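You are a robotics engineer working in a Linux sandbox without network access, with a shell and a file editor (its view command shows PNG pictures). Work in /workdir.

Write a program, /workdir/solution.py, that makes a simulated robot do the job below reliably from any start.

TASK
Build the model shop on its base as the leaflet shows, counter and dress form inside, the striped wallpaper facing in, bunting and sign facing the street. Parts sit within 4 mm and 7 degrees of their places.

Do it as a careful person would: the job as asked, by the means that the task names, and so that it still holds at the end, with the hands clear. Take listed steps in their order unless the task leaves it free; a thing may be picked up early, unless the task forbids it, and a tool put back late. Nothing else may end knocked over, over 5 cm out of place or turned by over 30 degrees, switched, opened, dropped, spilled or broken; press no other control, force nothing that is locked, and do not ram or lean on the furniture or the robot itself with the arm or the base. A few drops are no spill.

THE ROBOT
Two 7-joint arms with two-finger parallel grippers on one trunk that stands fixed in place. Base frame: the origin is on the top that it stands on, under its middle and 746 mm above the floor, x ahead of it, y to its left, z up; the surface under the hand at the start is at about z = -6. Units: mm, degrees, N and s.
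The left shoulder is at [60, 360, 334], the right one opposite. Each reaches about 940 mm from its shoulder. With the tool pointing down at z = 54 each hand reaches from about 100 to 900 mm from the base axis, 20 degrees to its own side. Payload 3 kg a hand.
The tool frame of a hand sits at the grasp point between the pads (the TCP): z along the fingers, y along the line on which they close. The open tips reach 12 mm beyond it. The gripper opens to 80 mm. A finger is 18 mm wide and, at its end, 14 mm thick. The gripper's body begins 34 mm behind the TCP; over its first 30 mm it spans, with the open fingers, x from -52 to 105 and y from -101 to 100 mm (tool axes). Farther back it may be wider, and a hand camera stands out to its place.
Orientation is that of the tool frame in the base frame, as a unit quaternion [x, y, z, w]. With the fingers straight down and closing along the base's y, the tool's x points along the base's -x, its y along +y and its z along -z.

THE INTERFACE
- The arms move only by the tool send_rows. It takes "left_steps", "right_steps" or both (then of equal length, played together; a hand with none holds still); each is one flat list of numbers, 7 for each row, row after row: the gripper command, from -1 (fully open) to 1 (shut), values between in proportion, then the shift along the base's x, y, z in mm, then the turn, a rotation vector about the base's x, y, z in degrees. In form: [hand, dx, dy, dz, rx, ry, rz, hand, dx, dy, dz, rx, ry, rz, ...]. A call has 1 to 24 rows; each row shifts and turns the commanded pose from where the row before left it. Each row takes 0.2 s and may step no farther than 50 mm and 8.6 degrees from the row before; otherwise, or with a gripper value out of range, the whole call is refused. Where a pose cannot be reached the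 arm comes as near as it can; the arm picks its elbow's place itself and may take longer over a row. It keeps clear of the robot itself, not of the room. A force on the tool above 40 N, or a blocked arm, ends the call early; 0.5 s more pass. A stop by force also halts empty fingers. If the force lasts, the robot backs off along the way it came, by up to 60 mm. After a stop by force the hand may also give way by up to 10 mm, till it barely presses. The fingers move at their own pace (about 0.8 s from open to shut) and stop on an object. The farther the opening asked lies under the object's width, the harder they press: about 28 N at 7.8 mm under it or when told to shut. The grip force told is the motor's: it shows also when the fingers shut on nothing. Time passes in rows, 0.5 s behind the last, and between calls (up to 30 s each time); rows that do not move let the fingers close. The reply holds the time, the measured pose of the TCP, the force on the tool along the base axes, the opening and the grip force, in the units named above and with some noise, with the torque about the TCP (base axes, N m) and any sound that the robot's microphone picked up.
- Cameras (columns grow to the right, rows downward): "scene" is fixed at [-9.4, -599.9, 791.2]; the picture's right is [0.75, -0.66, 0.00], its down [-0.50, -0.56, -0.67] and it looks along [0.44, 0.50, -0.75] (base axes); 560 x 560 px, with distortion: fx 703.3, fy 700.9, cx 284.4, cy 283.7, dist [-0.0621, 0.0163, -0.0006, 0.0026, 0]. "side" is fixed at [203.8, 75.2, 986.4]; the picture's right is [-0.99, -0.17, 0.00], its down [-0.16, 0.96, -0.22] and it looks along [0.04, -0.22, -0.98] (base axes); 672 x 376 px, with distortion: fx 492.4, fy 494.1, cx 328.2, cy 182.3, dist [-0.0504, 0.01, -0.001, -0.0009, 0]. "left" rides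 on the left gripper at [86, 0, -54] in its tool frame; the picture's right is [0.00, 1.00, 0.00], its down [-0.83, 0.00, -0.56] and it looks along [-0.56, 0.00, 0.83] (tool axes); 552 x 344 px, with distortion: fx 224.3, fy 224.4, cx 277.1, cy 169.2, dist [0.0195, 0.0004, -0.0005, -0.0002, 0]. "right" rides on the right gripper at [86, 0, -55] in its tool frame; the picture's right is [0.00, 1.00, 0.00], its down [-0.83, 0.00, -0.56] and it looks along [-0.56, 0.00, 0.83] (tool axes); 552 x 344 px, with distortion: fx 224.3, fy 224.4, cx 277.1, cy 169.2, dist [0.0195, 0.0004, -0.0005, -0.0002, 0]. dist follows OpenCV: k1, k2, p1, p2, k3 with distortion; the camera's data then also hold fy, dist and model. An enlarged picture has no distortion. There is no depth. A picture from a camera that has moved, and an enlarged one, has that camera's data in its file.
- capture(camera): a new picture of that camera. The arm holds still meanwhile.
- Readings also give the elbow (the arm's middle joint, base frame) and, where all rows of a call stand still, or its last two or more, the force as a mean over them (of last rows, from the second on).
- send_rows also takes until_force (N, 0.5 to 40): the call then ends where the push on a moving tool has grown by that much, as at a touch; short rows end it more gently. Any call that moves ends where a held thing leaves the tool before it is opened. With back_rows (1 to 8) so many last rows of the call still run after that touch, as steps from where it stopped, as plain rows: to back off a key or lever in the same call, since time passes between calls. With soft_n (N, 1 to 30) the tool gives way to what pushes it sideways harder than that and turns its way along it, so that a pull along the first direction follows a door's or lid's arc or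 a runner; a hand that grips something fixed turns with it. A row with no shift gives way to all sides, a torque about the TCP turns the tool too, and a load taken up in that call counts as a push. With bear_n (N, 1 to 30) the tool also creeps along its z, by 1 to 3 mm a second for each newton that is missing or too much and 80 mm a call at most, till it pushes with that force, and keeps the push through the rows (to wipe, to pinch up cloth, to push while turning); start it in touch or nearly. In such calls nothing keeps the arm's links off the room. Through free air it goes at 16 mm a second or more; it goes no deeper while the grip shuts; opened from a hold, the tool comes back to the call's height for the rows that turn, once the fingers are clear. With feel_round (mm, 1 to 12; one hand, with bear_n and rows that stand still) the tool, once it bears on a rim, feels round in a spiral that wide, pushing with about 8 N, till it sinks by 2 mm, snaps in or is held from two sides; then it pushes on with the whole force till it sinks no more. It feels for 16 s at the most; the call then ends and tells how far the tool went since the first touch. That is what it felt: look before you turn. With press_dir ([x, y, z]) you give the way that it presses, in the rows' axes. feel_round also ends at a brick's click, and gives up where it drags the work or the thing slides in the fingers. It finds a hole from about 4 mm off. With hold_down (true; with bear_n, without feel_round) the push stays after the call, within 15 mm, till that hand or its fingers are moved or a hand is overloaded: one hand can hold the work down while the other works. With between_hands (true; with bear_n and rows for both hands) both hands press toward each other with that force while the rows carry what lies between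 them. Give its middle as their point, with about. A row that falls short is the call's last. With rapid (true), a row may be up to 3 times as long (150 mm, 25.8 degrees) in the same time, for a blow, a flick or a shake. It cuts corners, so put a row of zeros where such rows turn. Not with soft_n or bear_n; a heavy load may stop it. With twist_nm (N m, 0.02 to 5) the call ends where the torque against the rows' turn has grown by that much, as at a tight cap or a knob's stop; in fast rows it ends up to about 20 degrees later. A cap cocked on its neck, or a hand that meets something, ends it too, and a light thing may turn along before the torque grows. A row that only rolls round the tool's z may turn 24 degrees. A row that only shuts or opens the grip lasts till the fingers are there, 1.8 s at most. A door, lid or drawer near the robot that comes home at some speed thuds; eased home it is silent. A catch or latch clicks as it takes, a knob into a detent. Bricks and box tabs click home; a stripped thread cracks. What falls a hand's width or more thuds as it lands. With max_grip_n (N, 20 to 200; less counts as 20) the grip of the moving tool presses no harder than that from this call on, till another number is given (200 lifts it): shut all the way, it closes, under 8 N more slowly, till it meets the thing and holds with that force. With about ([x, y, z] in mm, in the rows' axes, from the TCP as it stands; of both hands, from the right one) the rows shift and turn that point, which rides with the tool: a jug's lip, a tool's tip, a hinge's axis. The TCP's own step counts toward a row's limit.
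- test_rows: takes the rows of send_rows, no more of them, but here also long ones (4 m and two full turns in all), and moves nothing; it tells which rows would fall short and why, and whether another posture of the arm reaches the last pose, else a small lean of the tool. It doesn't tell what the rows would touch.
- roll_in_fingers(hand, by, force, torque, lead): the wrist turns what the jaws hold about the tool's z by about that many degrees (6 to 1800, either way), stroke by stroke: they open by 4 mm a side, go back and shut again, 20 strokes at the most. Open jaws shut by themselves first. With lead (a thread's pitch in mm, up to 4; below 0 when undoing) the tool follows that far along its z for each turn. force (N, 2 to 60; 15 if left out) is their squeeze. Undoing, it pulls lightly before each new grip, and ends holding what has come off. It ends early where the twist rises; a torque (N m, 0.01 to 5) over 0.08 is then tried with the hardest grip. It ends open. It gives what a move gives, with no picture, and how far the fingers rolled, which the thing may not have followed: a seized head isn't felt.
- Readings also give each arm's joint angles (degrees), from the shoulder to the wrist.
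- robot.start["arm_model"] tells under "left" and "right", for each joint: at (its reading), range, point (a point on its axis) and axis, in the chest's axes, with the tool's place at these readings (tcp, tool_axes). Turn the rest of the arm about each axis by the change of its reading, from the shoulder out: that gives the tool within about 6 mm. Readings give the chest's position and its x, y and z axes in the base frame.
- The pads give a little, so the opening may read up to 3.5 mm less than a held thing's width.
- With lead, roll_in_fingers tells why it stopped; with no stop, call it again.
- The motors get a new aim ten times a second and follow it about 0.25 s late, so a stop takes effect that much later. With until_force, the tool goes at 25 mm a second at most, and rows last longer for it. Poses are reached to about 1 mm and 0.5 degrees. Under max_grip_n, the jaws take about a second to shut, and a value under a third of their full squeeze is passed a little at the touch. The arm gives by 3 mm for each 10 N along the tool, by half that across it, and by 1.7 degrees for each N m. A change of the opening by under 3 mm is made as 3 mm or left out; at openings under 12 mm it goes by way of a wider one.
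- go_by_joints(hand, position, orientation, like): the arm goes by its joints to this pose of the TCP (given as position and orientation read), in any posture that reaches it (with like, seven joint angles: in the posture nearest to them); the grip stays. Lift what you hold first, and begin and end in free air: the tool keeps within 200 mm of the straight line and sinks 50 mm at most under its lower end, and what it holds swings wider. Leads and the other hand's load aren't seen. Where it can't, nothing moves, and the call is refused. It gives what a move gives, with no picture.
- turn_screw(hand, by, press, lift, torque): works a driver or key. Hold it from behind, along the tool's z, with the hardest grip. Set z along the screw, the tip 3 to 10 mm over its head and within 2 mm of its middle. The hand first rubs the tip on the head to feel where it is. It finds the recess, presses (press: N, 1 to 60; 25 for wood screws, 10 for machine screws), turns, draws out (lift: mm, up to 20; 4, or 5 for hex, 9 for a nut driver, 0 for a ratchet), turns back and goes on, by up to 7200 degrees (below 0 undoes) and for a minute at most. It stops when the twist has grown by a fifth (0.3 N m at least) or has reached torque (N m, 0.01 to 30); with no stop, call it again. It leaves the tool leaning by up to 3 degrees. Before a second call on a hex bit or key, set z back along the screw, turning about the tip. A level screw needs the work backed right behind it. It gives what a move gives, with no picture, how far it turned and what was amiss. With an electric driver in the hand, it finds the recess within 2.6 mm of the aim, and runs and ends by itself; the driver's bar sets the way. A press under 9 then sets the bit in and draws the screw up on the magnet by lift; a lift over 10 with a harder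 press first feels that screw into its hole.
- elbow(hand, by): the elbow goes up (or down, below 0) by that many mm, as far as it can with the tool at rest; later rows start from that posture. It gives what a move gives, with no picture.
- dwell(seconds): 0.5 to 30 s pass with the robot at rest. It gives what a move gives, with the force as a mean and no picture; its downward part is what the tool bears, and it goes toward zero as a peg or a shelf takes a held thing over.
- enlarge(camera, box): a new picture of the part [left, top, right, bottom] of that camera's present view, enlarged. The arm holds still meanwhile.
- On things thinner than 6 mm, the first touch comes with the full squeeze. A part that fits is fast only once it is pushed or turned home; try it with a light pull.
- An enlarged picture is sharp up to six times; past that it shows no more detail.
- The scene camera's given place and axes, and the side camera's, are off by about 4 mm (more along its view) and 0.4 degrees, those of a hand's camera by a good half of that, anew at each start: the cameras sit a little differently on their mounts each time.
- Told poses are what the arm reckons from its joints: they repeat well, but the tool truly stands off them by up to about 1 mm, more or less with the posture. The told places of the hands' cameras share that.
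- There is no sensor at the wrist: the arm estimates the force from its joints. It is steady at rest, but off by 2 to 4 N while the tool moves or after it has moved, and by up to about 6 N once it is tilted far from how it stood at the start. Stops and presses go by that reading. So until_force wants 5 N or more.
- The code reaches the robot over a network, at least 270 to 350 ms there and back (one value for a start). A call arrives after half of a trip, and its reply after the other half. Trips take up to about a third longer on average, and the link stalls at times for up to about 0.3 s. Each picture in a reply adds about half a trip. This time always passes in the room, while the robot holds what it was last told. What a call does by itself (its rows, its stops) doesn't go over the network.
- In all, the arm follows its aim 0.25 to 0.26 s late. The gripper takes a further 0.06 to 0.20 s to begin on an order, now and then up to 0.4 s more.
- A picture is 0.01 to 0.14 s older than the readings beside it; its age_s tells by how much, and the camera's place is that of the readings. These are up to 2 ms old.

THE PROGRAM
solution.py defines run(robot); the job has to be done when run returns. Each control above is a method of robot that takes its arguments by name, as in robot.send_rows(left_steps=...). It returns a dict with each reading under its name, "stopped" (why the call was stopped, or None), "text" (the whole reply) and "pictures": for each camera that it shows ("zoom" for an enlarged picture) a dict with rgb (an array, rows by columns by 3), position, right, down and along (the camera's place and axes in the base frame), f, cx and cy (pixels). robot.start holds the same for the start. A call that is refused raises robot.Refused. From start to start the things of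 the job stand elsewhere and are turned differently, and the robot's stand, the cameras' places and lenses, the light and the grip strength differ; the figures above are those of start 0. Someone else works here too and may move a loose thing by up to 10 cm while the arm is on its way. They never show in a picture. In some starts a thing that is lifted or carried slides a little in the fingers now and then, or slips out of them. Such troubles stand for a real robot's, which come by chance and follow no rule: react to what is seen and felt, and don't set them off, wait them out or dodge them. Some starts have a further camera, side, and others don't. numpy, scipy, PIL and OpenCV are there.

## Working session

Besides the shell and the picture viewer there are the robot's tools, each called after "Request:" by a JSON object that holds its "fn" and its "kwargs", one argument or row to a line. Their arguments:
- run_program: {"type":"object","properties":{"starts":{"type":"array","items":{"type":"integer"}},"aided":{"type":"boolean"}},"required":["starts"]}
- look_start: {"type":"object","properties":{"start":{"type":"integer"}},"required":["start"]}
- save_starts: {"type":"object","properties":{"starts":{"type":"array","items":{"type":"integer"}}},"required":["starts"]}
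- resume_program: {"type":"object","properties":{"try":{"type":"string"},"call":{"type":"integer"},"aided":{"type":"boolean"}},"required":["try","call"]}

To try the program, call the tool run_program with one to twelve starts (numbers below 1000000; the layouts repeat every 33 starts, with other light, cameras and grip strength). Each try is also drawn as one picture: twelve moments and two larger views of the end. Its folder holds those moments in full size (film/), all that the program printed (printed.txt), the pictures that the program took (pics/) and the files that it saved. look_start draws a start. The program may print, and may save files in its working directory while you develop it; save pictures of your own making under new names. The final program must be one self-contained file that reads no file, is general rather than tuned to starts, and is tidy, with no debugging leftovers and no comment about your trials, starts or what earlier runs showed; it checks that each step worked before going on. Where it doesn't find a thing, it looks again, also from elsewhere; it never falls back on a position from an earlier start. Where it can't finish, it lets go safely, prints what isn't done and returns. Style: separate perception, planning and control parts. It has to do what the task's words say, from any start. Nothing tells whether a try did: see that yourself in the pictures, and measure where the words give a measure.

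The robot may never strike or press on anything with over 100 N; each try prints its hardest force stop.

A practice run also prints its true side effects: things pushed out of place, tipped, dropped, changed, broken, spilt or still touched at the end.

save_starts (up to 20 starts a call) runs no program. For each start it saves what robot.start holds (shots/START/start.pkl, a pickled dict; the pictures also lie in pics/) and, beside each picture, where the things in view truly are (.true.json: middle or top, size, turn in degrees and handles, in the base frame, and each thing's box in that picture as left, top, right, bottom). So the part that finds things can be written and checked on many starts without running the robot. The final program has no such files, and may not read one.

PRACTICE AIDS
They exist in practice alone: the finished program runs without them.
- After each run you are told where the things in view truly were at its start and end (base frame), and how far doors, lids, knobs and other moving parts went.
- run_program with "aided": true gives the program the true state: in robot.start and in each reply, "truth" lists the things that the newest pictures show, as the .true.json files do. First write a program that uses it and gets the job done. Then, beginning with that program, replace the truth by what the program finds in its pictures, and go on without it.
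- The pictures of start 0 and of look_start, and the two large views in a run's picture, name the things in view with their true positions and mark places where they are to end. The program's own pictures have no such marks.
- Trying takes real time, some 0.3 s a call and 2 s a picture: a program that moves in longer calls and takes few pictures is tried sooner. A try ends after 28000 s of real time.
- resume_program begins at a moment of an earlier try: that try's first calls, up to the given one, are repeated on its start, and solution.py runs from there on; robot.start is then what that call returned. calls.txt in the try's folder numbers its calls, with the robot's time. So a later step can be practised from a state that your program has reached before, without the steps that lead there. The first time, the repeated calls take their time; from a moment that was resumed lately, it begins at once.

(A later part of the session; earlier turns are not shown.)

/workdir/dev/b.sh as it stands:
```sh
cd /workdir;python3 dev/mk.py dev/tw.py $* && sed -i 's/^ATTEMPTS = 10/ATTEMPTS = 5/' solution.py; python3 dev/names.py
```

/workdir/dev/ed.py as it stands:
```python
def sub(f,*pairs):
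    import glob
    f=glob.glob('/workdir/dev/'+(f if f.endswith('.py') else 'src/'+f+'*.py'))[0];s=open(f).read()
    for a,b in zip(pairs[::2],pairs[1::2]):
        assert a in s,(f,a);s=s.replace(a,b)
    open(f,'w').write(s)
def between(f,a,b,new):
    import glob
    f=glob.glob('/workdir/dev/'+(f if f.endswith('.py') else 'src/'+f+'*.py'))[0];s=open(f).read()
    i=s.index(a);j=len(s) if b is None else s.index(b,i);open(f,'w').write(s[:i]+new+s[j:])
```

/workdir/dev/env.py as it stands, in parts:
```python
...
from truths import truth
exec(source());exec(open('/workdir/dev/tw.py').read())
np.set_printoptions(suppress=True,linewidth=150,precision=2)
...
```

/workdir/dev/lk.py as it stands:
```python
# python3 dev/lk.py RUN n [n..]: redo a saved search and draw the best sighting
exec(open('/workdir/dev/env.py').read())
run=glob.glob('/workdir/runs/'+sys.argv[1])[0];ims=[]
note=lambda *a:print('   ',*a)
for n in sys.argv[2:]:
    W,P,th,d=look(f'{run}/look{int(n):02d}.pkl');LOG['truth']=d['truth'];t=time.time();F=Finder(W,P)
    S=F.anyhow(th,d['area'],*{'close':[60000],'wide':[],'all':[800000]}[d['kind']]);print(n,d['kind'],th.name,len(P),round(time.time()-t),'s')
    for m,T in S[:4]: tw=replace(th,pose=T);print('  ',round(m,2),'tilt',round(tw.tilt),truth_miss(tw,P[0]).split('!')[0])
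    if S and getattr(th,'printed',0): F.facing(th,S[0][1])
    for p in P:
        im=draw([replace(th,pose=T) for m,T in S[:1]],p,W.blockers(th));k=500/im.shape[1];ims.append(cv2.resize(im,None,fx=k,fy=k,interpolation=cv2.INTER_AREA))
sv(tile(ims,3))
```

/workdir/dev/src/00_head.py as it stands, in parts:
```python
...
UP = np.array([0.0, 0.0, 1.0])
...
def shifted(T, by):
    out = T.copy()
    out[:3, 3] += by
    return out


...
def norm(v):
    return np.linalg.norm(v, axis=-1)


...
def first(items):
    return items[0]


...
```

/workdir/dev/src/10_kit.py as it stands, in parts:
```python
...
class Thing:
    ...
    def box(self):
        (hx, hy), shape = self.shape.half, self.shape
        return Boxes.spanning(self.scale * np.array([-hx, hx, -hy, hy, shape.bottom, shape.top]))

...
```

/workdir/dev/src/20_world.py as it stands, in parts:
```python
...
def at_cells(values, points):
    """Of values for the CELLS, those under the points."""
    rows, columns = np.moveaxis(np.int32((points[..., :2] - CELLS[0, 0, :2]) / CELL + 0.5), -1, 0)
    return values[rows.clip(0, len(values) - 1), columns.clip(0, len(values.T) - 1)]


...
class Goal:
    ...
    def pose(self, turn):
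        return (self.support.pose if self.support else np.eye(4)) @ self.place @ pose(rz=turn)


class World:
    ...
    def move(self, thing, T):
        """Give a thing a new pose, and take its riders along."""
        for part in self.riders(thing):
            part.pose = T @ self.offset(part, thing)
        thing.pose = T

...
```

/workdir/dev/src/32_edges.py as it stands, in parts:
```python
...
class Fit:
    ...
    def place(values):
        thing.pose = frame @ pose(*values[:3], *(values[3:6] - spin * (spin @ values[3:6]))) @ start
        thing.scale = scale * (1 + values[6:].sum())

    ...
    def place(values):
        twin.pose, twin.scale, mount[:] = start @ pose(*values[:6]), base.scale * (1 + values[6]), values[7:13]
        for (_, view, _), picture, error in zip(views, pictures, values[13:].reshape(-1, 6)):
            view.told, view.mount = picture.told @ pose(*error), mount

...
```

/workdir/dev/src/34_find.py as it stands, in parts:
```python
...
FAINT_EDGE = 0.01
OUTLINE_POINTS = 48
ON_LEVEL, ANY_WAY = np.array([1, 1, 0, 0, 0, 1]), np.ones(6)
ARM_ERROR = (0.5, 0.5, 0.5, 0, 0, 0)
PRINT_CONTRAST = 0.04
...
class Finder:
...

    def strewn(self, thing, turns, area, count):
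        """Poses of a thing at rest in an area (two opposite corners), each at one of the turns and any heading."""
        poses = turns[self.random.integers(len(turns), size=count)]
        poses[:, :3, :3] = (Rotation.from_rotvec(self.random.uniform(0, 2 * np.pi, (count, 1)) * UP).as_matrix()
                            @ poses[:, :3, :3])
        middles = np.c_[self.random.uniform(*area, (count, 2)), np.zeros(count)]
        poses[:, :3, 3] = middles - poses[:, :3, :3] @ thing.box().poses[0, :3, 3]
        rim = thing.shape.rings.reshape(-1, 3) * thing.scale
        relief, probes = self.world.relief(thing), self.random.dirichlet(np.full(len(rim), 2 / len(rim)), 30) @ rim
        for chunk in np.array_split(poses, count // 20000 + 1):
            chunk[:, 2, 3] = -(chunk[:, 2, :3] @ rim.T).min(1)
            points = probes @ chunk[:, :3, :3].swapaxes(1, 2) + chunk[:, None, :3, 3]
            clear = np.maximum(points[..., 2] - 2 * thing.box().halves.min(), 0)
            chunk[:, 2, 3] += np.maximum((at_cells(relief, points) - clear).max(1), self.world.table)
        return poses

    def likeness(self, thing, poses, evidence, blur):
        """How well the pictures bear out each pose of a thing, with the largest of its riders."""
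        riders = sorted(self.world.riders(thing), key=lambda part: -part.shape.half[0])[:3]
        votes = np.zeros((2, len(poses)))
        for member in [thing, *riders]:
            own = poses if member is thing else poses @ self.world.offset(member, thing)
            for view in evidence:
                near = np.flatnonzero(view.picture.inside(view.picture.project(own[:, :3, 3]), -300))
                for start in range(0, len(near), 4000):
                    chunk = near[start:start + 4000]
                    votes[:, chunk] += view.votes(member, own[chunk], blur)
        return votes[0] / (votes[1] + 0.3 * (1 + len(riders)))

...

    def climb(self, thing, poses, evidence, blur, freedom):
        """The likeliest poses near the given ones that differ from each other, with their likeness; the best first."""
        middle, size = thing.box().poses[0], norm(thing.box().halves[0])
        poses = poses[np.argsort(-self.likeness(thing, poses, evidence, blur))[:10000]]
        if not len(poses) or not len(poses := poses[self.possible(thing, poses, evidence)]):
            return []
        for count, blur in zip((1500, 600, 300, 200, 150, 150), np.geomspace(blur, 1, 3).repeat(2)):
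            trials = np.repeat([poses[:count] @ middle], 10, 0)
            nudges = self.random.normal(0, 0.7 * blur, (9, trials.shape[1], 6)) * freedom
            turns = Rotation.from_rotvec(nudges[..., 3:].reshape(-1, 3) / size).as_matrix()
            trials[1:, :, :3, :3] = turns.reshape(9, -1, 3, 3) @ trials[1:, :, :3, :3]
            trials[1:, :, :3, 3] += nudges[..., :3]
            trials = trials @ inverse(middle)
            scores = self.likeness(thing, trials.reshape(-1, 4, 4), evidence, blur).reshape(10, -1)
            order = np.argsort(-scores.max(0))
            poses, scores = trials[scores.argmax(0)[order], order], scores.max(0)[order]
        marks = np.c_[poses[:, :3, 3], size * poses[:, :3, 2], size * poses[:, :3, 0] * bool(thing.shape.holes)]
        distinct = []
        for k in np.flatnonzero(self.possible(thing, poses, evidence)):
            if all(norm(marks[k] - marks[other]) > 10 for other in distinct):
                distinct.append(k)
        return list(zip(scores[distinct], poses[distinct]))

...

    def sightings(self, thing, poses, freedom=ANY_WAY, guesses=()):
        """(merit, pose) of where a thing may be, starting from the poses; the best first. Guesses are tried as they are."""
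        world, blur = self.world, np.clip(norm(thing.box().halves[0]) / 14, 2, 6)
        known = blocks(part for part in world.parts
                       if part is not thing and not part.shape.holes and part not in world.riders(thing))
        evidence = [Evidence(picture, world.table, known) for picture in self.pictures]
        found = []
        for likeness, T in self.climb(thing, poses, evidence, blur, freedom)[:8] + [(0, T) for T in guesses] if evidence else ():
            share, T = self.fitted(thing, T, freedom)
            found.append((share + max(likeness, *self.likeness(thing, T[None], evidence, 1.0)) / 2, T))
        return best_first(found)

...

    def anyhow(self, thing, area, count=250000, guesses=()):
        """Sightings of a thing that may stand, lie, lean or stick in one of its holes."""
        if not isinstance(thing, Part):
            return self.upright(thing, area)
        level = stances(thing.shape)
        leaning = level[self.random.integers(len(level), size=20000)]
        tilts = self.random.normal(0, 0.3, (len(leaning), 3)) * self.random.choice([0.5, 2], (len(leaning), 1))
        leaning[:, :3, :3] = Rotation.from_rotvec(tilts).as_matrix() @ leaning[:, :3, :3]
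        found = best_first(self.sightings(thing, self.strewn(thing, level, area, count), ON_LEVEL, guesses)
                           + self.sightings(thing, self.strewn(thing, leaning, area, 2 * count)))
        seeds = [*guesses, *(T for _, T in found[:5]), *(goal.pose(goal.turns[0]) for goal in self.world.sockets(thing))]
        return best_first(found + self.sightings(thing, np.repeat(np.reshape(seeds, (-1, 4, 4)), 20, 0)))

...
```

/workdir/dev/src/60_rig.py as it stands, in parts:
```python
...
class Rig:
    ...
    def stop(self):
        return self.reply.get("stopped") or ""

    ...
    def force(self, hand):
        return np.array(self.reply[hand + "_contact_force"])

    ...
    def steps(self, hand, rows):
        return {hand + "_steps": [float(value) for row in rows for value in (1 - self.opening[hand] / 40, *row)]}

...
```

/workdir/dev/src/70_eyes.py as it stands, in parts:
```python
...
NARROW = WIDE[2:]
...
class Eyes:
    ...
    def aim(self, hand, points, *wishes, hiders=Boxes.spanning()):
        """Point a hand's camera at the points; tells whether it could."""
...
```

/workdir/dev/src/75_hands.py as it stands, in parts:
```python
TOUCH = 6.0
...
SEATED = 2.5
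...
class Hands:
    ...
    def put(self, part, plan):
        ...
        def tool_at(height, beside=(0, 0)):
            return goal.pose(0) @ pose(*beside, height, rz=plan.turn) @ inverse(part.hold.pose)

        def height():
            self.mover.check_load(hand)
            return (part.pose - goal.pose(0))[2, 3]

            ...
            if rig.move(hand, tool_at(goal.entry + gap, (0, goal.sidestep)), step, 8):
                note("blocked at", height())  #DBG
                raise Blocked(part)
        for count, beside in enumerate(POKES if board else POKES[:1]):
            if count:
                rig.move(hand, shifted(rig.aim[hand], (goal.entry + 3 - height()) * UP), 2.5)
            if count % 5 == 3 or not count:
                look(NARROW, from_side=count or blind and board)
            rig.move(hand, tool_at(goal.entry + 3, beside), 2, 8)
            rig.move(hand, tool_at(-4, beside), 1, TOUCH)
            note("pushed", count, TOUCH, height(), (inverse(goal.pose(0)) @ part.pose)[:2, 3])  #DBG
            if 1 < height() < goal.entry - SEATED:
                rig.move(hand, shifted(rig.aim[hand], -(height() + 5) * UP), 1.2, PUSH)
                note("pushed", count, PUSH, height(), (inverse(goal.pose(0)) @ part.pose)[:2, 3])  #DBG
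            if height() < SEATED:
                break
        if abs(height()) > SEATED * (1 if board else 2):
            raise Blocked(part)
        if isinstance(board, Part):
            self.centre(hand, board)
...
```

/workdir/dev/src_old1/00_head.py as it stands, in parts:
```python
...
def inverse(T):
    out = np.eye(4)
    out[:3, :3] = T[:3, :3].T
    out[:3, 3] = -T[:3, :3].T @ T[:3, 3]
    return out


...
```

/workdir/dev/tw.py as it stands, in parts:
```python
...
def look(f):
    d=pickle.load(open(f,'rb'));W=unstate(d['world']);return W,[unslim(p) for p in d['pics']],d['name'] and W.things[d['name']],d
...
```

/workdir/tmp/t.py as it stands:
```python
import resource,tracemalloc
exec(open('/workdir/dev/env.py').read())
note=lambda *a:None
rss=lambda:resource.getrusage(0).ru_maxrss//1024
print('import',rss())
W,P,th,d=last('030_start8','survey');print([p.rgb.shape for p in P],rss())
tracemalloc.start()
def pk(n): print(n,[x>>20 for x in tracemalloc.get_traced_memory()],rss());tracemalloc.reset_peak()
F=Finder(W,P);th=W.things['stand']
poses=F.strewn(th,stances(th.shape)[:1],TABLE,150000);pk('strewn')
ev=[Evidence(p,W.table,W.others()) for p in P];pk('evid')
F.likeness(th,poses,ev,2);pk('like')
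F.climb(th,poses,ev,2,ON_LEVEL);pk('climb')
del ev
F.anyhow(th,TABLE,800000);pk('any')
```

```bash
cd /workdir && cat > tmp/e.py <<'EOF'
exec(open('/workdir/dev/ed.py').read())
between('34_find','    def strewn(self','    def likeness(self','''    def strewn(self, thing, turns, area, count):
        """Batches of poses of a thing at rest in an area (two opposite corners), at one of the turns and any heading."""
        random, rim = self.random, thing.shape.rings.reshape(-1, 3) * thing.scale
        relief, probes = self.world.relief(thing), random.dirichlet(np.full(len(rim), 2 / len(rim)), 30) @ rim
        for _ in range(count // BATCH):
            poses = turns[random.integers(len(turns), size=BATCH)]
            poses[:, :3, :3] = Rotation.from_rotvec(random.uniform(0, 2 * np.pi, (BATCH, 1)) * UP).as_matrix() @ poses[:, :3, :3]
            poses[:, :2, 3] = random.uniform(*area, (BATCH, 2)) - poses[:, :2, :3] @ thing.box().poses[0, :3, 3]
            poses[:, 2, 3] = -(poses[:, 2, :3] @ rim.T).min(1)
            points = probes @ poses[:, :3, :3].swapaxes(1, 2) + poses[:, None, :3, 3]
            clear = np.maximum(points[..., 2] - 2 * thing.box().halves.min(), 0)
            poses[:, 2, 3] += np.maximum((at_cells(relief, points) - clear).max(1), self.world.table)
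            yield poses

''')
sub('34_find','''    def climb(self, thing, poses, evidence, blur, freedom):
        """The likeliest poses near the given ones that differ from each other, with their likeness; the best first."""
        middle, size = thing.box().poses[0], norm(thing.box().halves[0])
        poses = poses[np.argsort(-self.likeness(thing, poses, evidence, blur))[:10000]]
''','''    def climb(self, thing, batches, evidence, blur, freedom):
        """The likeliest poses near the given ones that differ from each other, with their likeness; the best first."""
        middle, size = thing.box().poses[0], norm(thing.box().halves[0])
        poses, scores = np.empty((0, 4, 4)), []
        for batch in batches:
            poses, scores = np.r_[poses, batch], np.r_[scores, self.likeness(thing, batch, evidence, blur)]
            order = np.argsort(-scores)[:10000]
            poses, scores = poses[order], scores[order]
''','''    def sightings(self, thing, poses, freedom=ANY_WAY, guesses=()):
        """(merit, pose) of where a thing may be, starting from the poses; the best first. Guesses are tried as they are."""''','''    def sightings(self, thing, batches, freedom=ANY_WAY, guesses=()):
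        """(merit, pose) of where a thing may be, near the poses in the batches or at the guesses; the best first."""''',
'''        for likeness, T in self.climb(thing, poses, evidence, blur, freedom)[:8] + [(0, T) for T in guesses] if evidence else ():''',
'''        for likeness, T in self.climb(thing, batches if evidence else [], evidence, blur, freedom)[:8] + [(0, T) for T in guesses]:''',
'self.sightings(thing, np.repeat(np.reshape(seeds, (-1, 4, 4)), 20, 0))','self.sightings(thing, [np.repeat([T], 20, 0) for T in seeds], guesses=guesses)',
'area, count), ON_LEVEL, guesses)','area, count), ON_LEVEL)',
'OUTLINE_POINTS = 48\n','OUTLINE_POINTS = 48\nBATCH = 30000\n','count=250000','count=270000')
sub('70_eyes','800000','810000')
between('75_hands','''            rig.move(hand, tool_at(goal.entry + 3, beside), 2, 8)''','''            if 1 < height() < goal.entry - SEATED''','''            if not count and board: EXPERIMENT(self, part, plan, tool_at, height, look)  #DBG
            rig.move(hand, tool_at(goal.entry + 3, beside), 2, 8)
            rig.move(hand, tool_at(-4, beside), 1, TOUCH)
            note("pushed", count, TOUCH, height(), (inverse(goal.pose(0)) @ part.pose)[:2, 3])  #DBG
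''')
open('/workdir/dev/tw.py','a').write('def EXPERIMENT(*a): pass\n')
EOF
python3 tmp/e.py; cat > dev/e_wig.py <<'EOF'
# development: compare ways to get a part into its hole
RND=np.random.default_rng(1)
def EXPERIMENT(self,part,plan,tool_at,height,look):
    if part.name not in('counter','stand','left wall','chimney','sign','lamp','left pot','middle pot'): return
    rig,hand,goal=self.rig,plan.place.hand,plan.goal
    def path(points,**o):
        start=rig.aim[hand];P=np.r_[[start[:3,3]],points];rows=np.c_[np.diff(P,axis=0),np.zeros((len(points),3))]
        rig.reply=rig.robot.r.send_rows(**rig.steps(hand,rows),**o)
        rig.aim[hand]=shifted(start,(rig.pose(hand)[:3,3] if rig.stop or 'soft_n' in o else P[-1])-start[:3,3])
    def ring(b,hs,r,per): return [tool_at(h,b+r*np.array([np.cos(2*np.pi*k/per),np.sin(2*np.pi*k/per)]))[:3,3] for k,h in enumerate(hs)]
    def A(b): rig.move(hand,tool_at(goal.entry-5,b),1,6)
    def B(b): path(ring(b,np.linspace(goal.entry+1,goal.entry-2.4,21),0.9,5)+ring(b,goal.entry-np.array([3,4,5]),0,5),until_force=8)
    def C(b): path(ring(b,np.linspace(goal.entry+1,goal.entry-2.4,21),1.5,7)+ring(b,goal.entry-np.array([3,4,5]),0,5),until_force=10)
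    def D(b):
        A(b)
        if height()>goal.entry-3:
            h=height();path(ring(b,np.linspace(h+.3,h-1.8,21),1.1,6)+ring(b,goal.entry-np.array([3,4,5]),0,5),until_force=8)
    for rnd in range(4):
        b=RND.normal(0,.45,2)
        for f in RND.permutation([A,B,C,D]):
            rig.move(hand,tool_at(goal.entry+3,b),2,8);t=rig.reply['time'];f(b);h=height()
            note('EXP',f.__name__,part.name.replace(' ','_'),int(h<goal.entry-3),round(goal.entry-h,1),b,(inverse(goal.pose(0))@part.pose)[:2,3],rig.force(hand),round(rig.reply['time']-t,1),rig.stop[:18])
            rig.move(hand,shifted(rig.aim[hand],(goal.entry+3-h)*UP),2.5)
            look(NARROW)
EOF
bash dev/b.sh dev/e_wig.py; sed -i 's/^poses=F.strewn.*/poses=list(F.strewn(th,stances(th.shape)[:1],TABLE,150000))/; /^F.likeness/d; s/800000/810000/' tmp/t.py; sed -i 's/800000/810000/' dev/lk.py; time python3 tmp/t.py
```

```text
import 91
[(986, 1559, 3), (986, 1559, 3), (986, 1559, 3), (986, 1559, 3)] 124
evid [229, 282] 413
climb [300, 350] 486
any [159, 381] 563
real	0m46.295s
user	1m17.744s
sys	0m0.999s
```

Request:
{"fn": "run_program", "kwargs": {
  "starts": [18,15,11,0],
  "aided": true
}}

```text
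start 18: the program ran to its end; ended at 2302 s after 1322 calls; force stops 0; side effects: none; picture: runs/031_start18/film.png
truly, at the start (base frame, mm): shop base middle [183.0, -159.0, 5.0], turned 162.0 degrees; shop counter middle [238.0, -277.0, 13.0], turned 1.0 degrees; dress form stand middle [173.0, 163.0, 18.0], turned -100.0 degrees; dress form middle [311.0, -99.0, 13.0], turned -164.0 degrees; long shop wall middle [422.0, 97.0, 40.0], turned -82.0 degrees; short shop wall middle [293.0, 121.0, 40.0], turned -82.0 degrees; short shop wall middle [345.0, 44.0, 40.0], turned -82.0 degrees; gate panel middle [334.0, 122.0, 40.0], turned -82.0 degrees; window panel middle [381.0, 91.0, 40.0], turned -82.0 degrees; shop roof middle [478.0, -235.0, 7.0], turned -165.0 degrees; shop sign middle [253.0, 106.0, 18.0], turned -82.0 degrees; chimney middle [450.0, -136.0, 13.0], turned -15.0 degrees; rose pot middle [476.0, -308.0, 12.0], turned -79.0 degrees; rose pot middle [320.0, -244.0, 12.0], turned -147.0 degrees; street lamp middle [263.0, 32.0, 42.0], turned -82.0 degrees; shop leaflet middle [677.0, -159.0, 128.0], turned -90.0 degrees
truly, at the end (base frame, mm): shop base middle [187.0, -151.0, 5.0], turned 160.0 degrees; shop counter middle [205.0, -183.0, 17.0], turned 160.0 degrees; dress form middle [156.0, -160.0, 45.0], turned 151.0 degrees; long shop wall middle [172.0, -192.0, 40.0], turned 160.0 degrees; short shop wall middle [244.0, -193.0, 40.0], turned 70.0 degrees; short shop wall middle [117.0, -147.0, 40.0], turned -109.0 degrees; gate panel middle [334.0, 122.0, 40.0], turned -82.0 degrees; window panel middle [386.0, 55.0, 49.0], turned -82.0 degrees; shop roof middle [478.0, -235.0, 7.0], turned -165.0 degrees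; shop sign middle [253.0, 106.0, 18.0], turned -82.0 degrees; chimney middle [450.0, -136.0, 13.0], turned -15.0 degrees; rose pot middle [476.0, -308.0, 12.0], turned -79.0 degrees; rose pot middle [320.0, -244.0, 12.0], turned -147.0 degrees; street lamp middle [263.0, 33.0, 42.0], turned -82.0 degrees; spacer strip middle [224.0, -737.0, 10.0], turned 2.0 degrees; spacer strip middle [222.0, -694.0, 10.0], turned 2.0 degrees
Not done, since the window is not where it was. Not seated: window, gate, roof, chimney, sign, lamp, left pot, middle pot.
BAD [('window', [-142.4, -258.9, 9.1], 20, 118), ('gate', [-0.4, -304.0, 0.1], 0, 118)] 8

start 15: the program ran to its end; ended at 2688 s after 1698 calls; force stops 0; side effects: none; picture: runs/031_start15/film.png
truly, at the start (base frame, mm): shop base middle [257.0, -104.0, 6.0], turned -178.0 degrees; shop counter middle [160.0, -229.0, 15.0], turned 163.0 degrees; dress form stand middle [162.0, 260.0, 21.0], turned 155.0 degrees; dress form middle [311.0, -219.0, 15.0], turned 72.0 degrees; long shop wall middle [383.0, 118.0, 44.0], turned -76.0 degrees; short shop wall middle [242.0, 129.0, 44.0], turned -76.0 degrees; short shop wall middle [307.0, 52.0, 44.0], turned -76.0 degrees; gate panel middle [286.0, 135.0, 44.0], turned -76.0 degrees; window panel middle [339.0, 107.0, 44.0], turned -76.0 degrees; shop roof middle [447.0, -113.0, 8.0], turned -82.0 degrees; shop sign middle [201.0, 108.0, 21.0], turned -76.0 degrees; chimney middle [416.0, -301.0, 15.0], turned 43.0 degrees; rose pot middle [259.0, -350.0, 14.0], turned -107.0 degrees; rose pot middle [248.0, -259.0, 14.0], turned -56.0 degrees; street lamp middle [220.0, 31.0, 47.0], turned -76.0 degrees; shop leaflet middle [633.0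, -49.0, 128.0], turned -96.0 degrees
truly, at the end (base frame, mm): shop base middle [261.0, -93.0, 6.0], turned -178.0 degrees; shop counter middle [291.0, -118.0, 20.0], turned -178.0 degrees; dress form stand middle [234.0, -114.0, 26.0], turned -136.0 degrees; dress form middle [233.0, -115.0, 50.0], turned 88.0 degrees; long shop wall middle [263.0, -140.0, 44.0], turned -178.0 degrees; short shop wall middle [334.0, -113.0, 44.0], turned 92.0 degrees; short shop wall middle [187.0, -118.0, 44.0], turned -88.0 degrees; gate panel middle [308.0, -88.0, 44.0], turned -178.0 degrees; window panel middle [233.0, -91.0, 44.0], turned -178.0 degrees; shop roof middle [260.0, -114.0, 87.0], turned -178.0 degrees; shop sign middle [272.0, -98.0, 103.0], turned -178.0 degrees; chimney middle [205.0, -126.0, 103.0], turned -88.0 degrees; rose pot middle [259.0, -350.0, 14.0], turned -107.0 degrees; rose pot middle [248.0, -259.0, 14.0], turned -56.0 degrees; street lamp middle [195.0, 31.0, 14.0], turned -30.0 degrees; spacer strip middle [270.0, -723.0, 11.0], turned 6.0 degrees
Not done, since the lamp does not go home. Not seated: lamp, left pot, middle pot.
BAD [('chimney', [3.3, -0.8, 0.2], 0, 0), ('lamp', [-70.0, -57.5, 154.4], 24, 0)] 4

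start 11: the program ran to its end; ended at 1620 s after 1000 calls; force stops 1, the hardest at 49 N; side effects: none; picture: runs/031_start11/film.png
truly, at the start (base frame, mm): shop base middle [349.0, -192.0, 1.0], turned -85.0 degrees; shop counter middle [501.0, -152.0, 10.0], turned 172.0 degrees; dress form stand middle [203.0, 50.0, 16.0], turned 33.0 degrees; dress form middle [457.0, -321.0, 11.0], turned 75.0 degrees; long shop wall middle [459.0, 47.0, 40.0], turned -88.0 degrees; short shop wall middle [319.0, 89.0, 40.0], turned -88.0 degrees; short shop wall middle [368.0, -2.0, 40.0], turned -88.0 degrees; gate panel middle [365.0, 85.0, 40.0], turned -88.0 degrees; window panel middle [413.0, 46.0, 40.0], turned -88.0 degrees; shop roof middle [276.0, -434.0, 3.0], turned 169.0 degrees; shop sign middle [273.0, 77.0, 16.0], turned -88.0 degrees; chimney middle [440.0, -372.0, 10.0], turned -46.0 degrees; rose pot middle [248.0, -178.0, 9.0], turned -44.0 degrees; rose pot middle [359.0, -321.0, 9.0], turned -108.0 degrees; street lamp middle [276.0, -5.0, 43.0], turned -88.0 degrees; book page middle [447.0, -564.0, 7.0], turned -86.0 degrees
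truly, at the end (base frame, mm): shop base middle [343.0, -181.0, 1.0], turned -80.0 degrees; shop counter middle [364.0, -146.0, 15.0], turned -80.0 degrees; dress form stand middle [368.0, -205.0, 21.0], turned -34.0 degrees; dress form middle [368.0, -205.0, 46.0], turned 67.0 degrees; long shop wall middle [393.0, -172.0, 40.0], turned -80.0 degrees; short shop wall middle [352.0, -100.0, 40.0], turned -170.0 degrees; short shop wall middle [378.0, -250.0, 40.0], turned 10.0 degrees; gate panel middle [331.0, -132.0, 40.0], turned -80.0 degrees; window panel middle [345.0, -210.0, 40.0], turned -80.0 degrees; shop roof middle [367.0, -170.0, 84.0], turned -82.0 degrees; shop sign middle [273.0, 77.0, 16.0], turned -88.0 degrees; chimney middle [294.0, -70.0, 1.0], turned 86.0 degrees; rose pot middle [248.0, -178.0, 9.0], turned -44.0 degrees; rose pot middle [359.0, -321.0, 9.0], turned -108.0 degrees; street lamp middle [275.0, -5.0, 43.0], turned -88.0 degrees; spacer strip middle [260.0, -725.0, 5.0], turned 4.0 degrees
Not done, since the chimney has slid in the fingers. Not seated: chimney, sign, lamp, left pot, middle pot.
BAD [('left wall', [-2.9, 0.2, 0.1], 4, 0), ('roof', [-6.7, 2.9, -0.5], 0, 2)] 7

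start 0: the program ran to its end; ended at 4384 s after 2699 calls; force stops 0; side effects: none; picture: runs/031_start0/film.png
truly, at the start (base frame, mm): shop base middle [209.0, -181.0, 2.0], turned 176.0 degrees; shop counter middle [185.0, 16.0, 11.0], turned -26.0 degrees; dress form stand middle [351.0, -349.0, 17.0], turned -163.0 degrees; dress form middle [481.0, -227.0, 12.0], turned 15.0 degrees; long shop wall middle [480.0, 95.0, 42.0], turned -78.0 degrees; short shop wall middle [329.0, 113.0, 42.0], turned -78.0 degrees; short shop wall middle [395.0, 28.0, 42.0], turned -78.0 degrees; gate panel middle [377.0, 117.0, 42.0], turned -78.0 degrees; window panel middle [432.0, 85.0, 42.0], turned -78.0 degrees; shop roof middle [458.0, -117.0, 4.0], turned 14.0 degrees; shop sign middle [283.0, 93.0, 17.0], turned -78.0 degrees; chimney middle [400.0, -410.0, 12.0], turned 180.0 degrees; rose pot middle [320.0, -71.0, 10.0], turned -118.0 degrees; rose pot middle [369.0, -298.0, 10.0], turned -177.0 degrees; street lamp middle [301.0, 9.0, 45.0], turned -78.0 degrees; shop leaflet middle [692.0, -119.0, 122.0], turned -91.0 degrees
truly, at the end (base frame, mm): shop base middle [195.0, -182.0, 2.0], turned 179.0 degrees; shop counter middle [226.0, -210.0, 16.0], turned -2.0 degrees; dress form stand middle [164.0, -203.0, 23.0], turned 126.0 degrees; dress form middle [165.0, -202.0, 49.0], turned -84.0 degrees; long shop wall middle [194.0, -234.0, 42.0], turned 179.0 degrees; short shop wall middle [272.0, -207.0, 42.0], turned 89.0 degrees; short shop wall middle [116.0, -203.0, 42.0], turned -91.0 degrees; gate panel middle [246.0, -179.0, 42.0], turned 179.0 degrees; window panel middle [165.0, -178.0, 42.0], turned 179.0 degrees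; shop roof middle [194.0, -204.0, 88.0], turned 179.0 degrees; shop sign middle [207.0, -187.0, 106.0], turned 179.0 degrees; chimney middle [135.0, -213.0, 106.0], turned 179.0 degrees; rose pot middle [215.0, -143.0, 16.0], turned -116.0 degrees; rose pot middle [279.0, -145.0, 16.0], turned 99.0 degrees; street lamp middle [112.0, -140.0, 45.0], turned -20.0 degrees; spacer strip middle [182.0, -711.0, 6.0], turned -3.0 degrees
BAD [('chimney', [1.6, -2.2, -0.1], 0, 0)] 1
```

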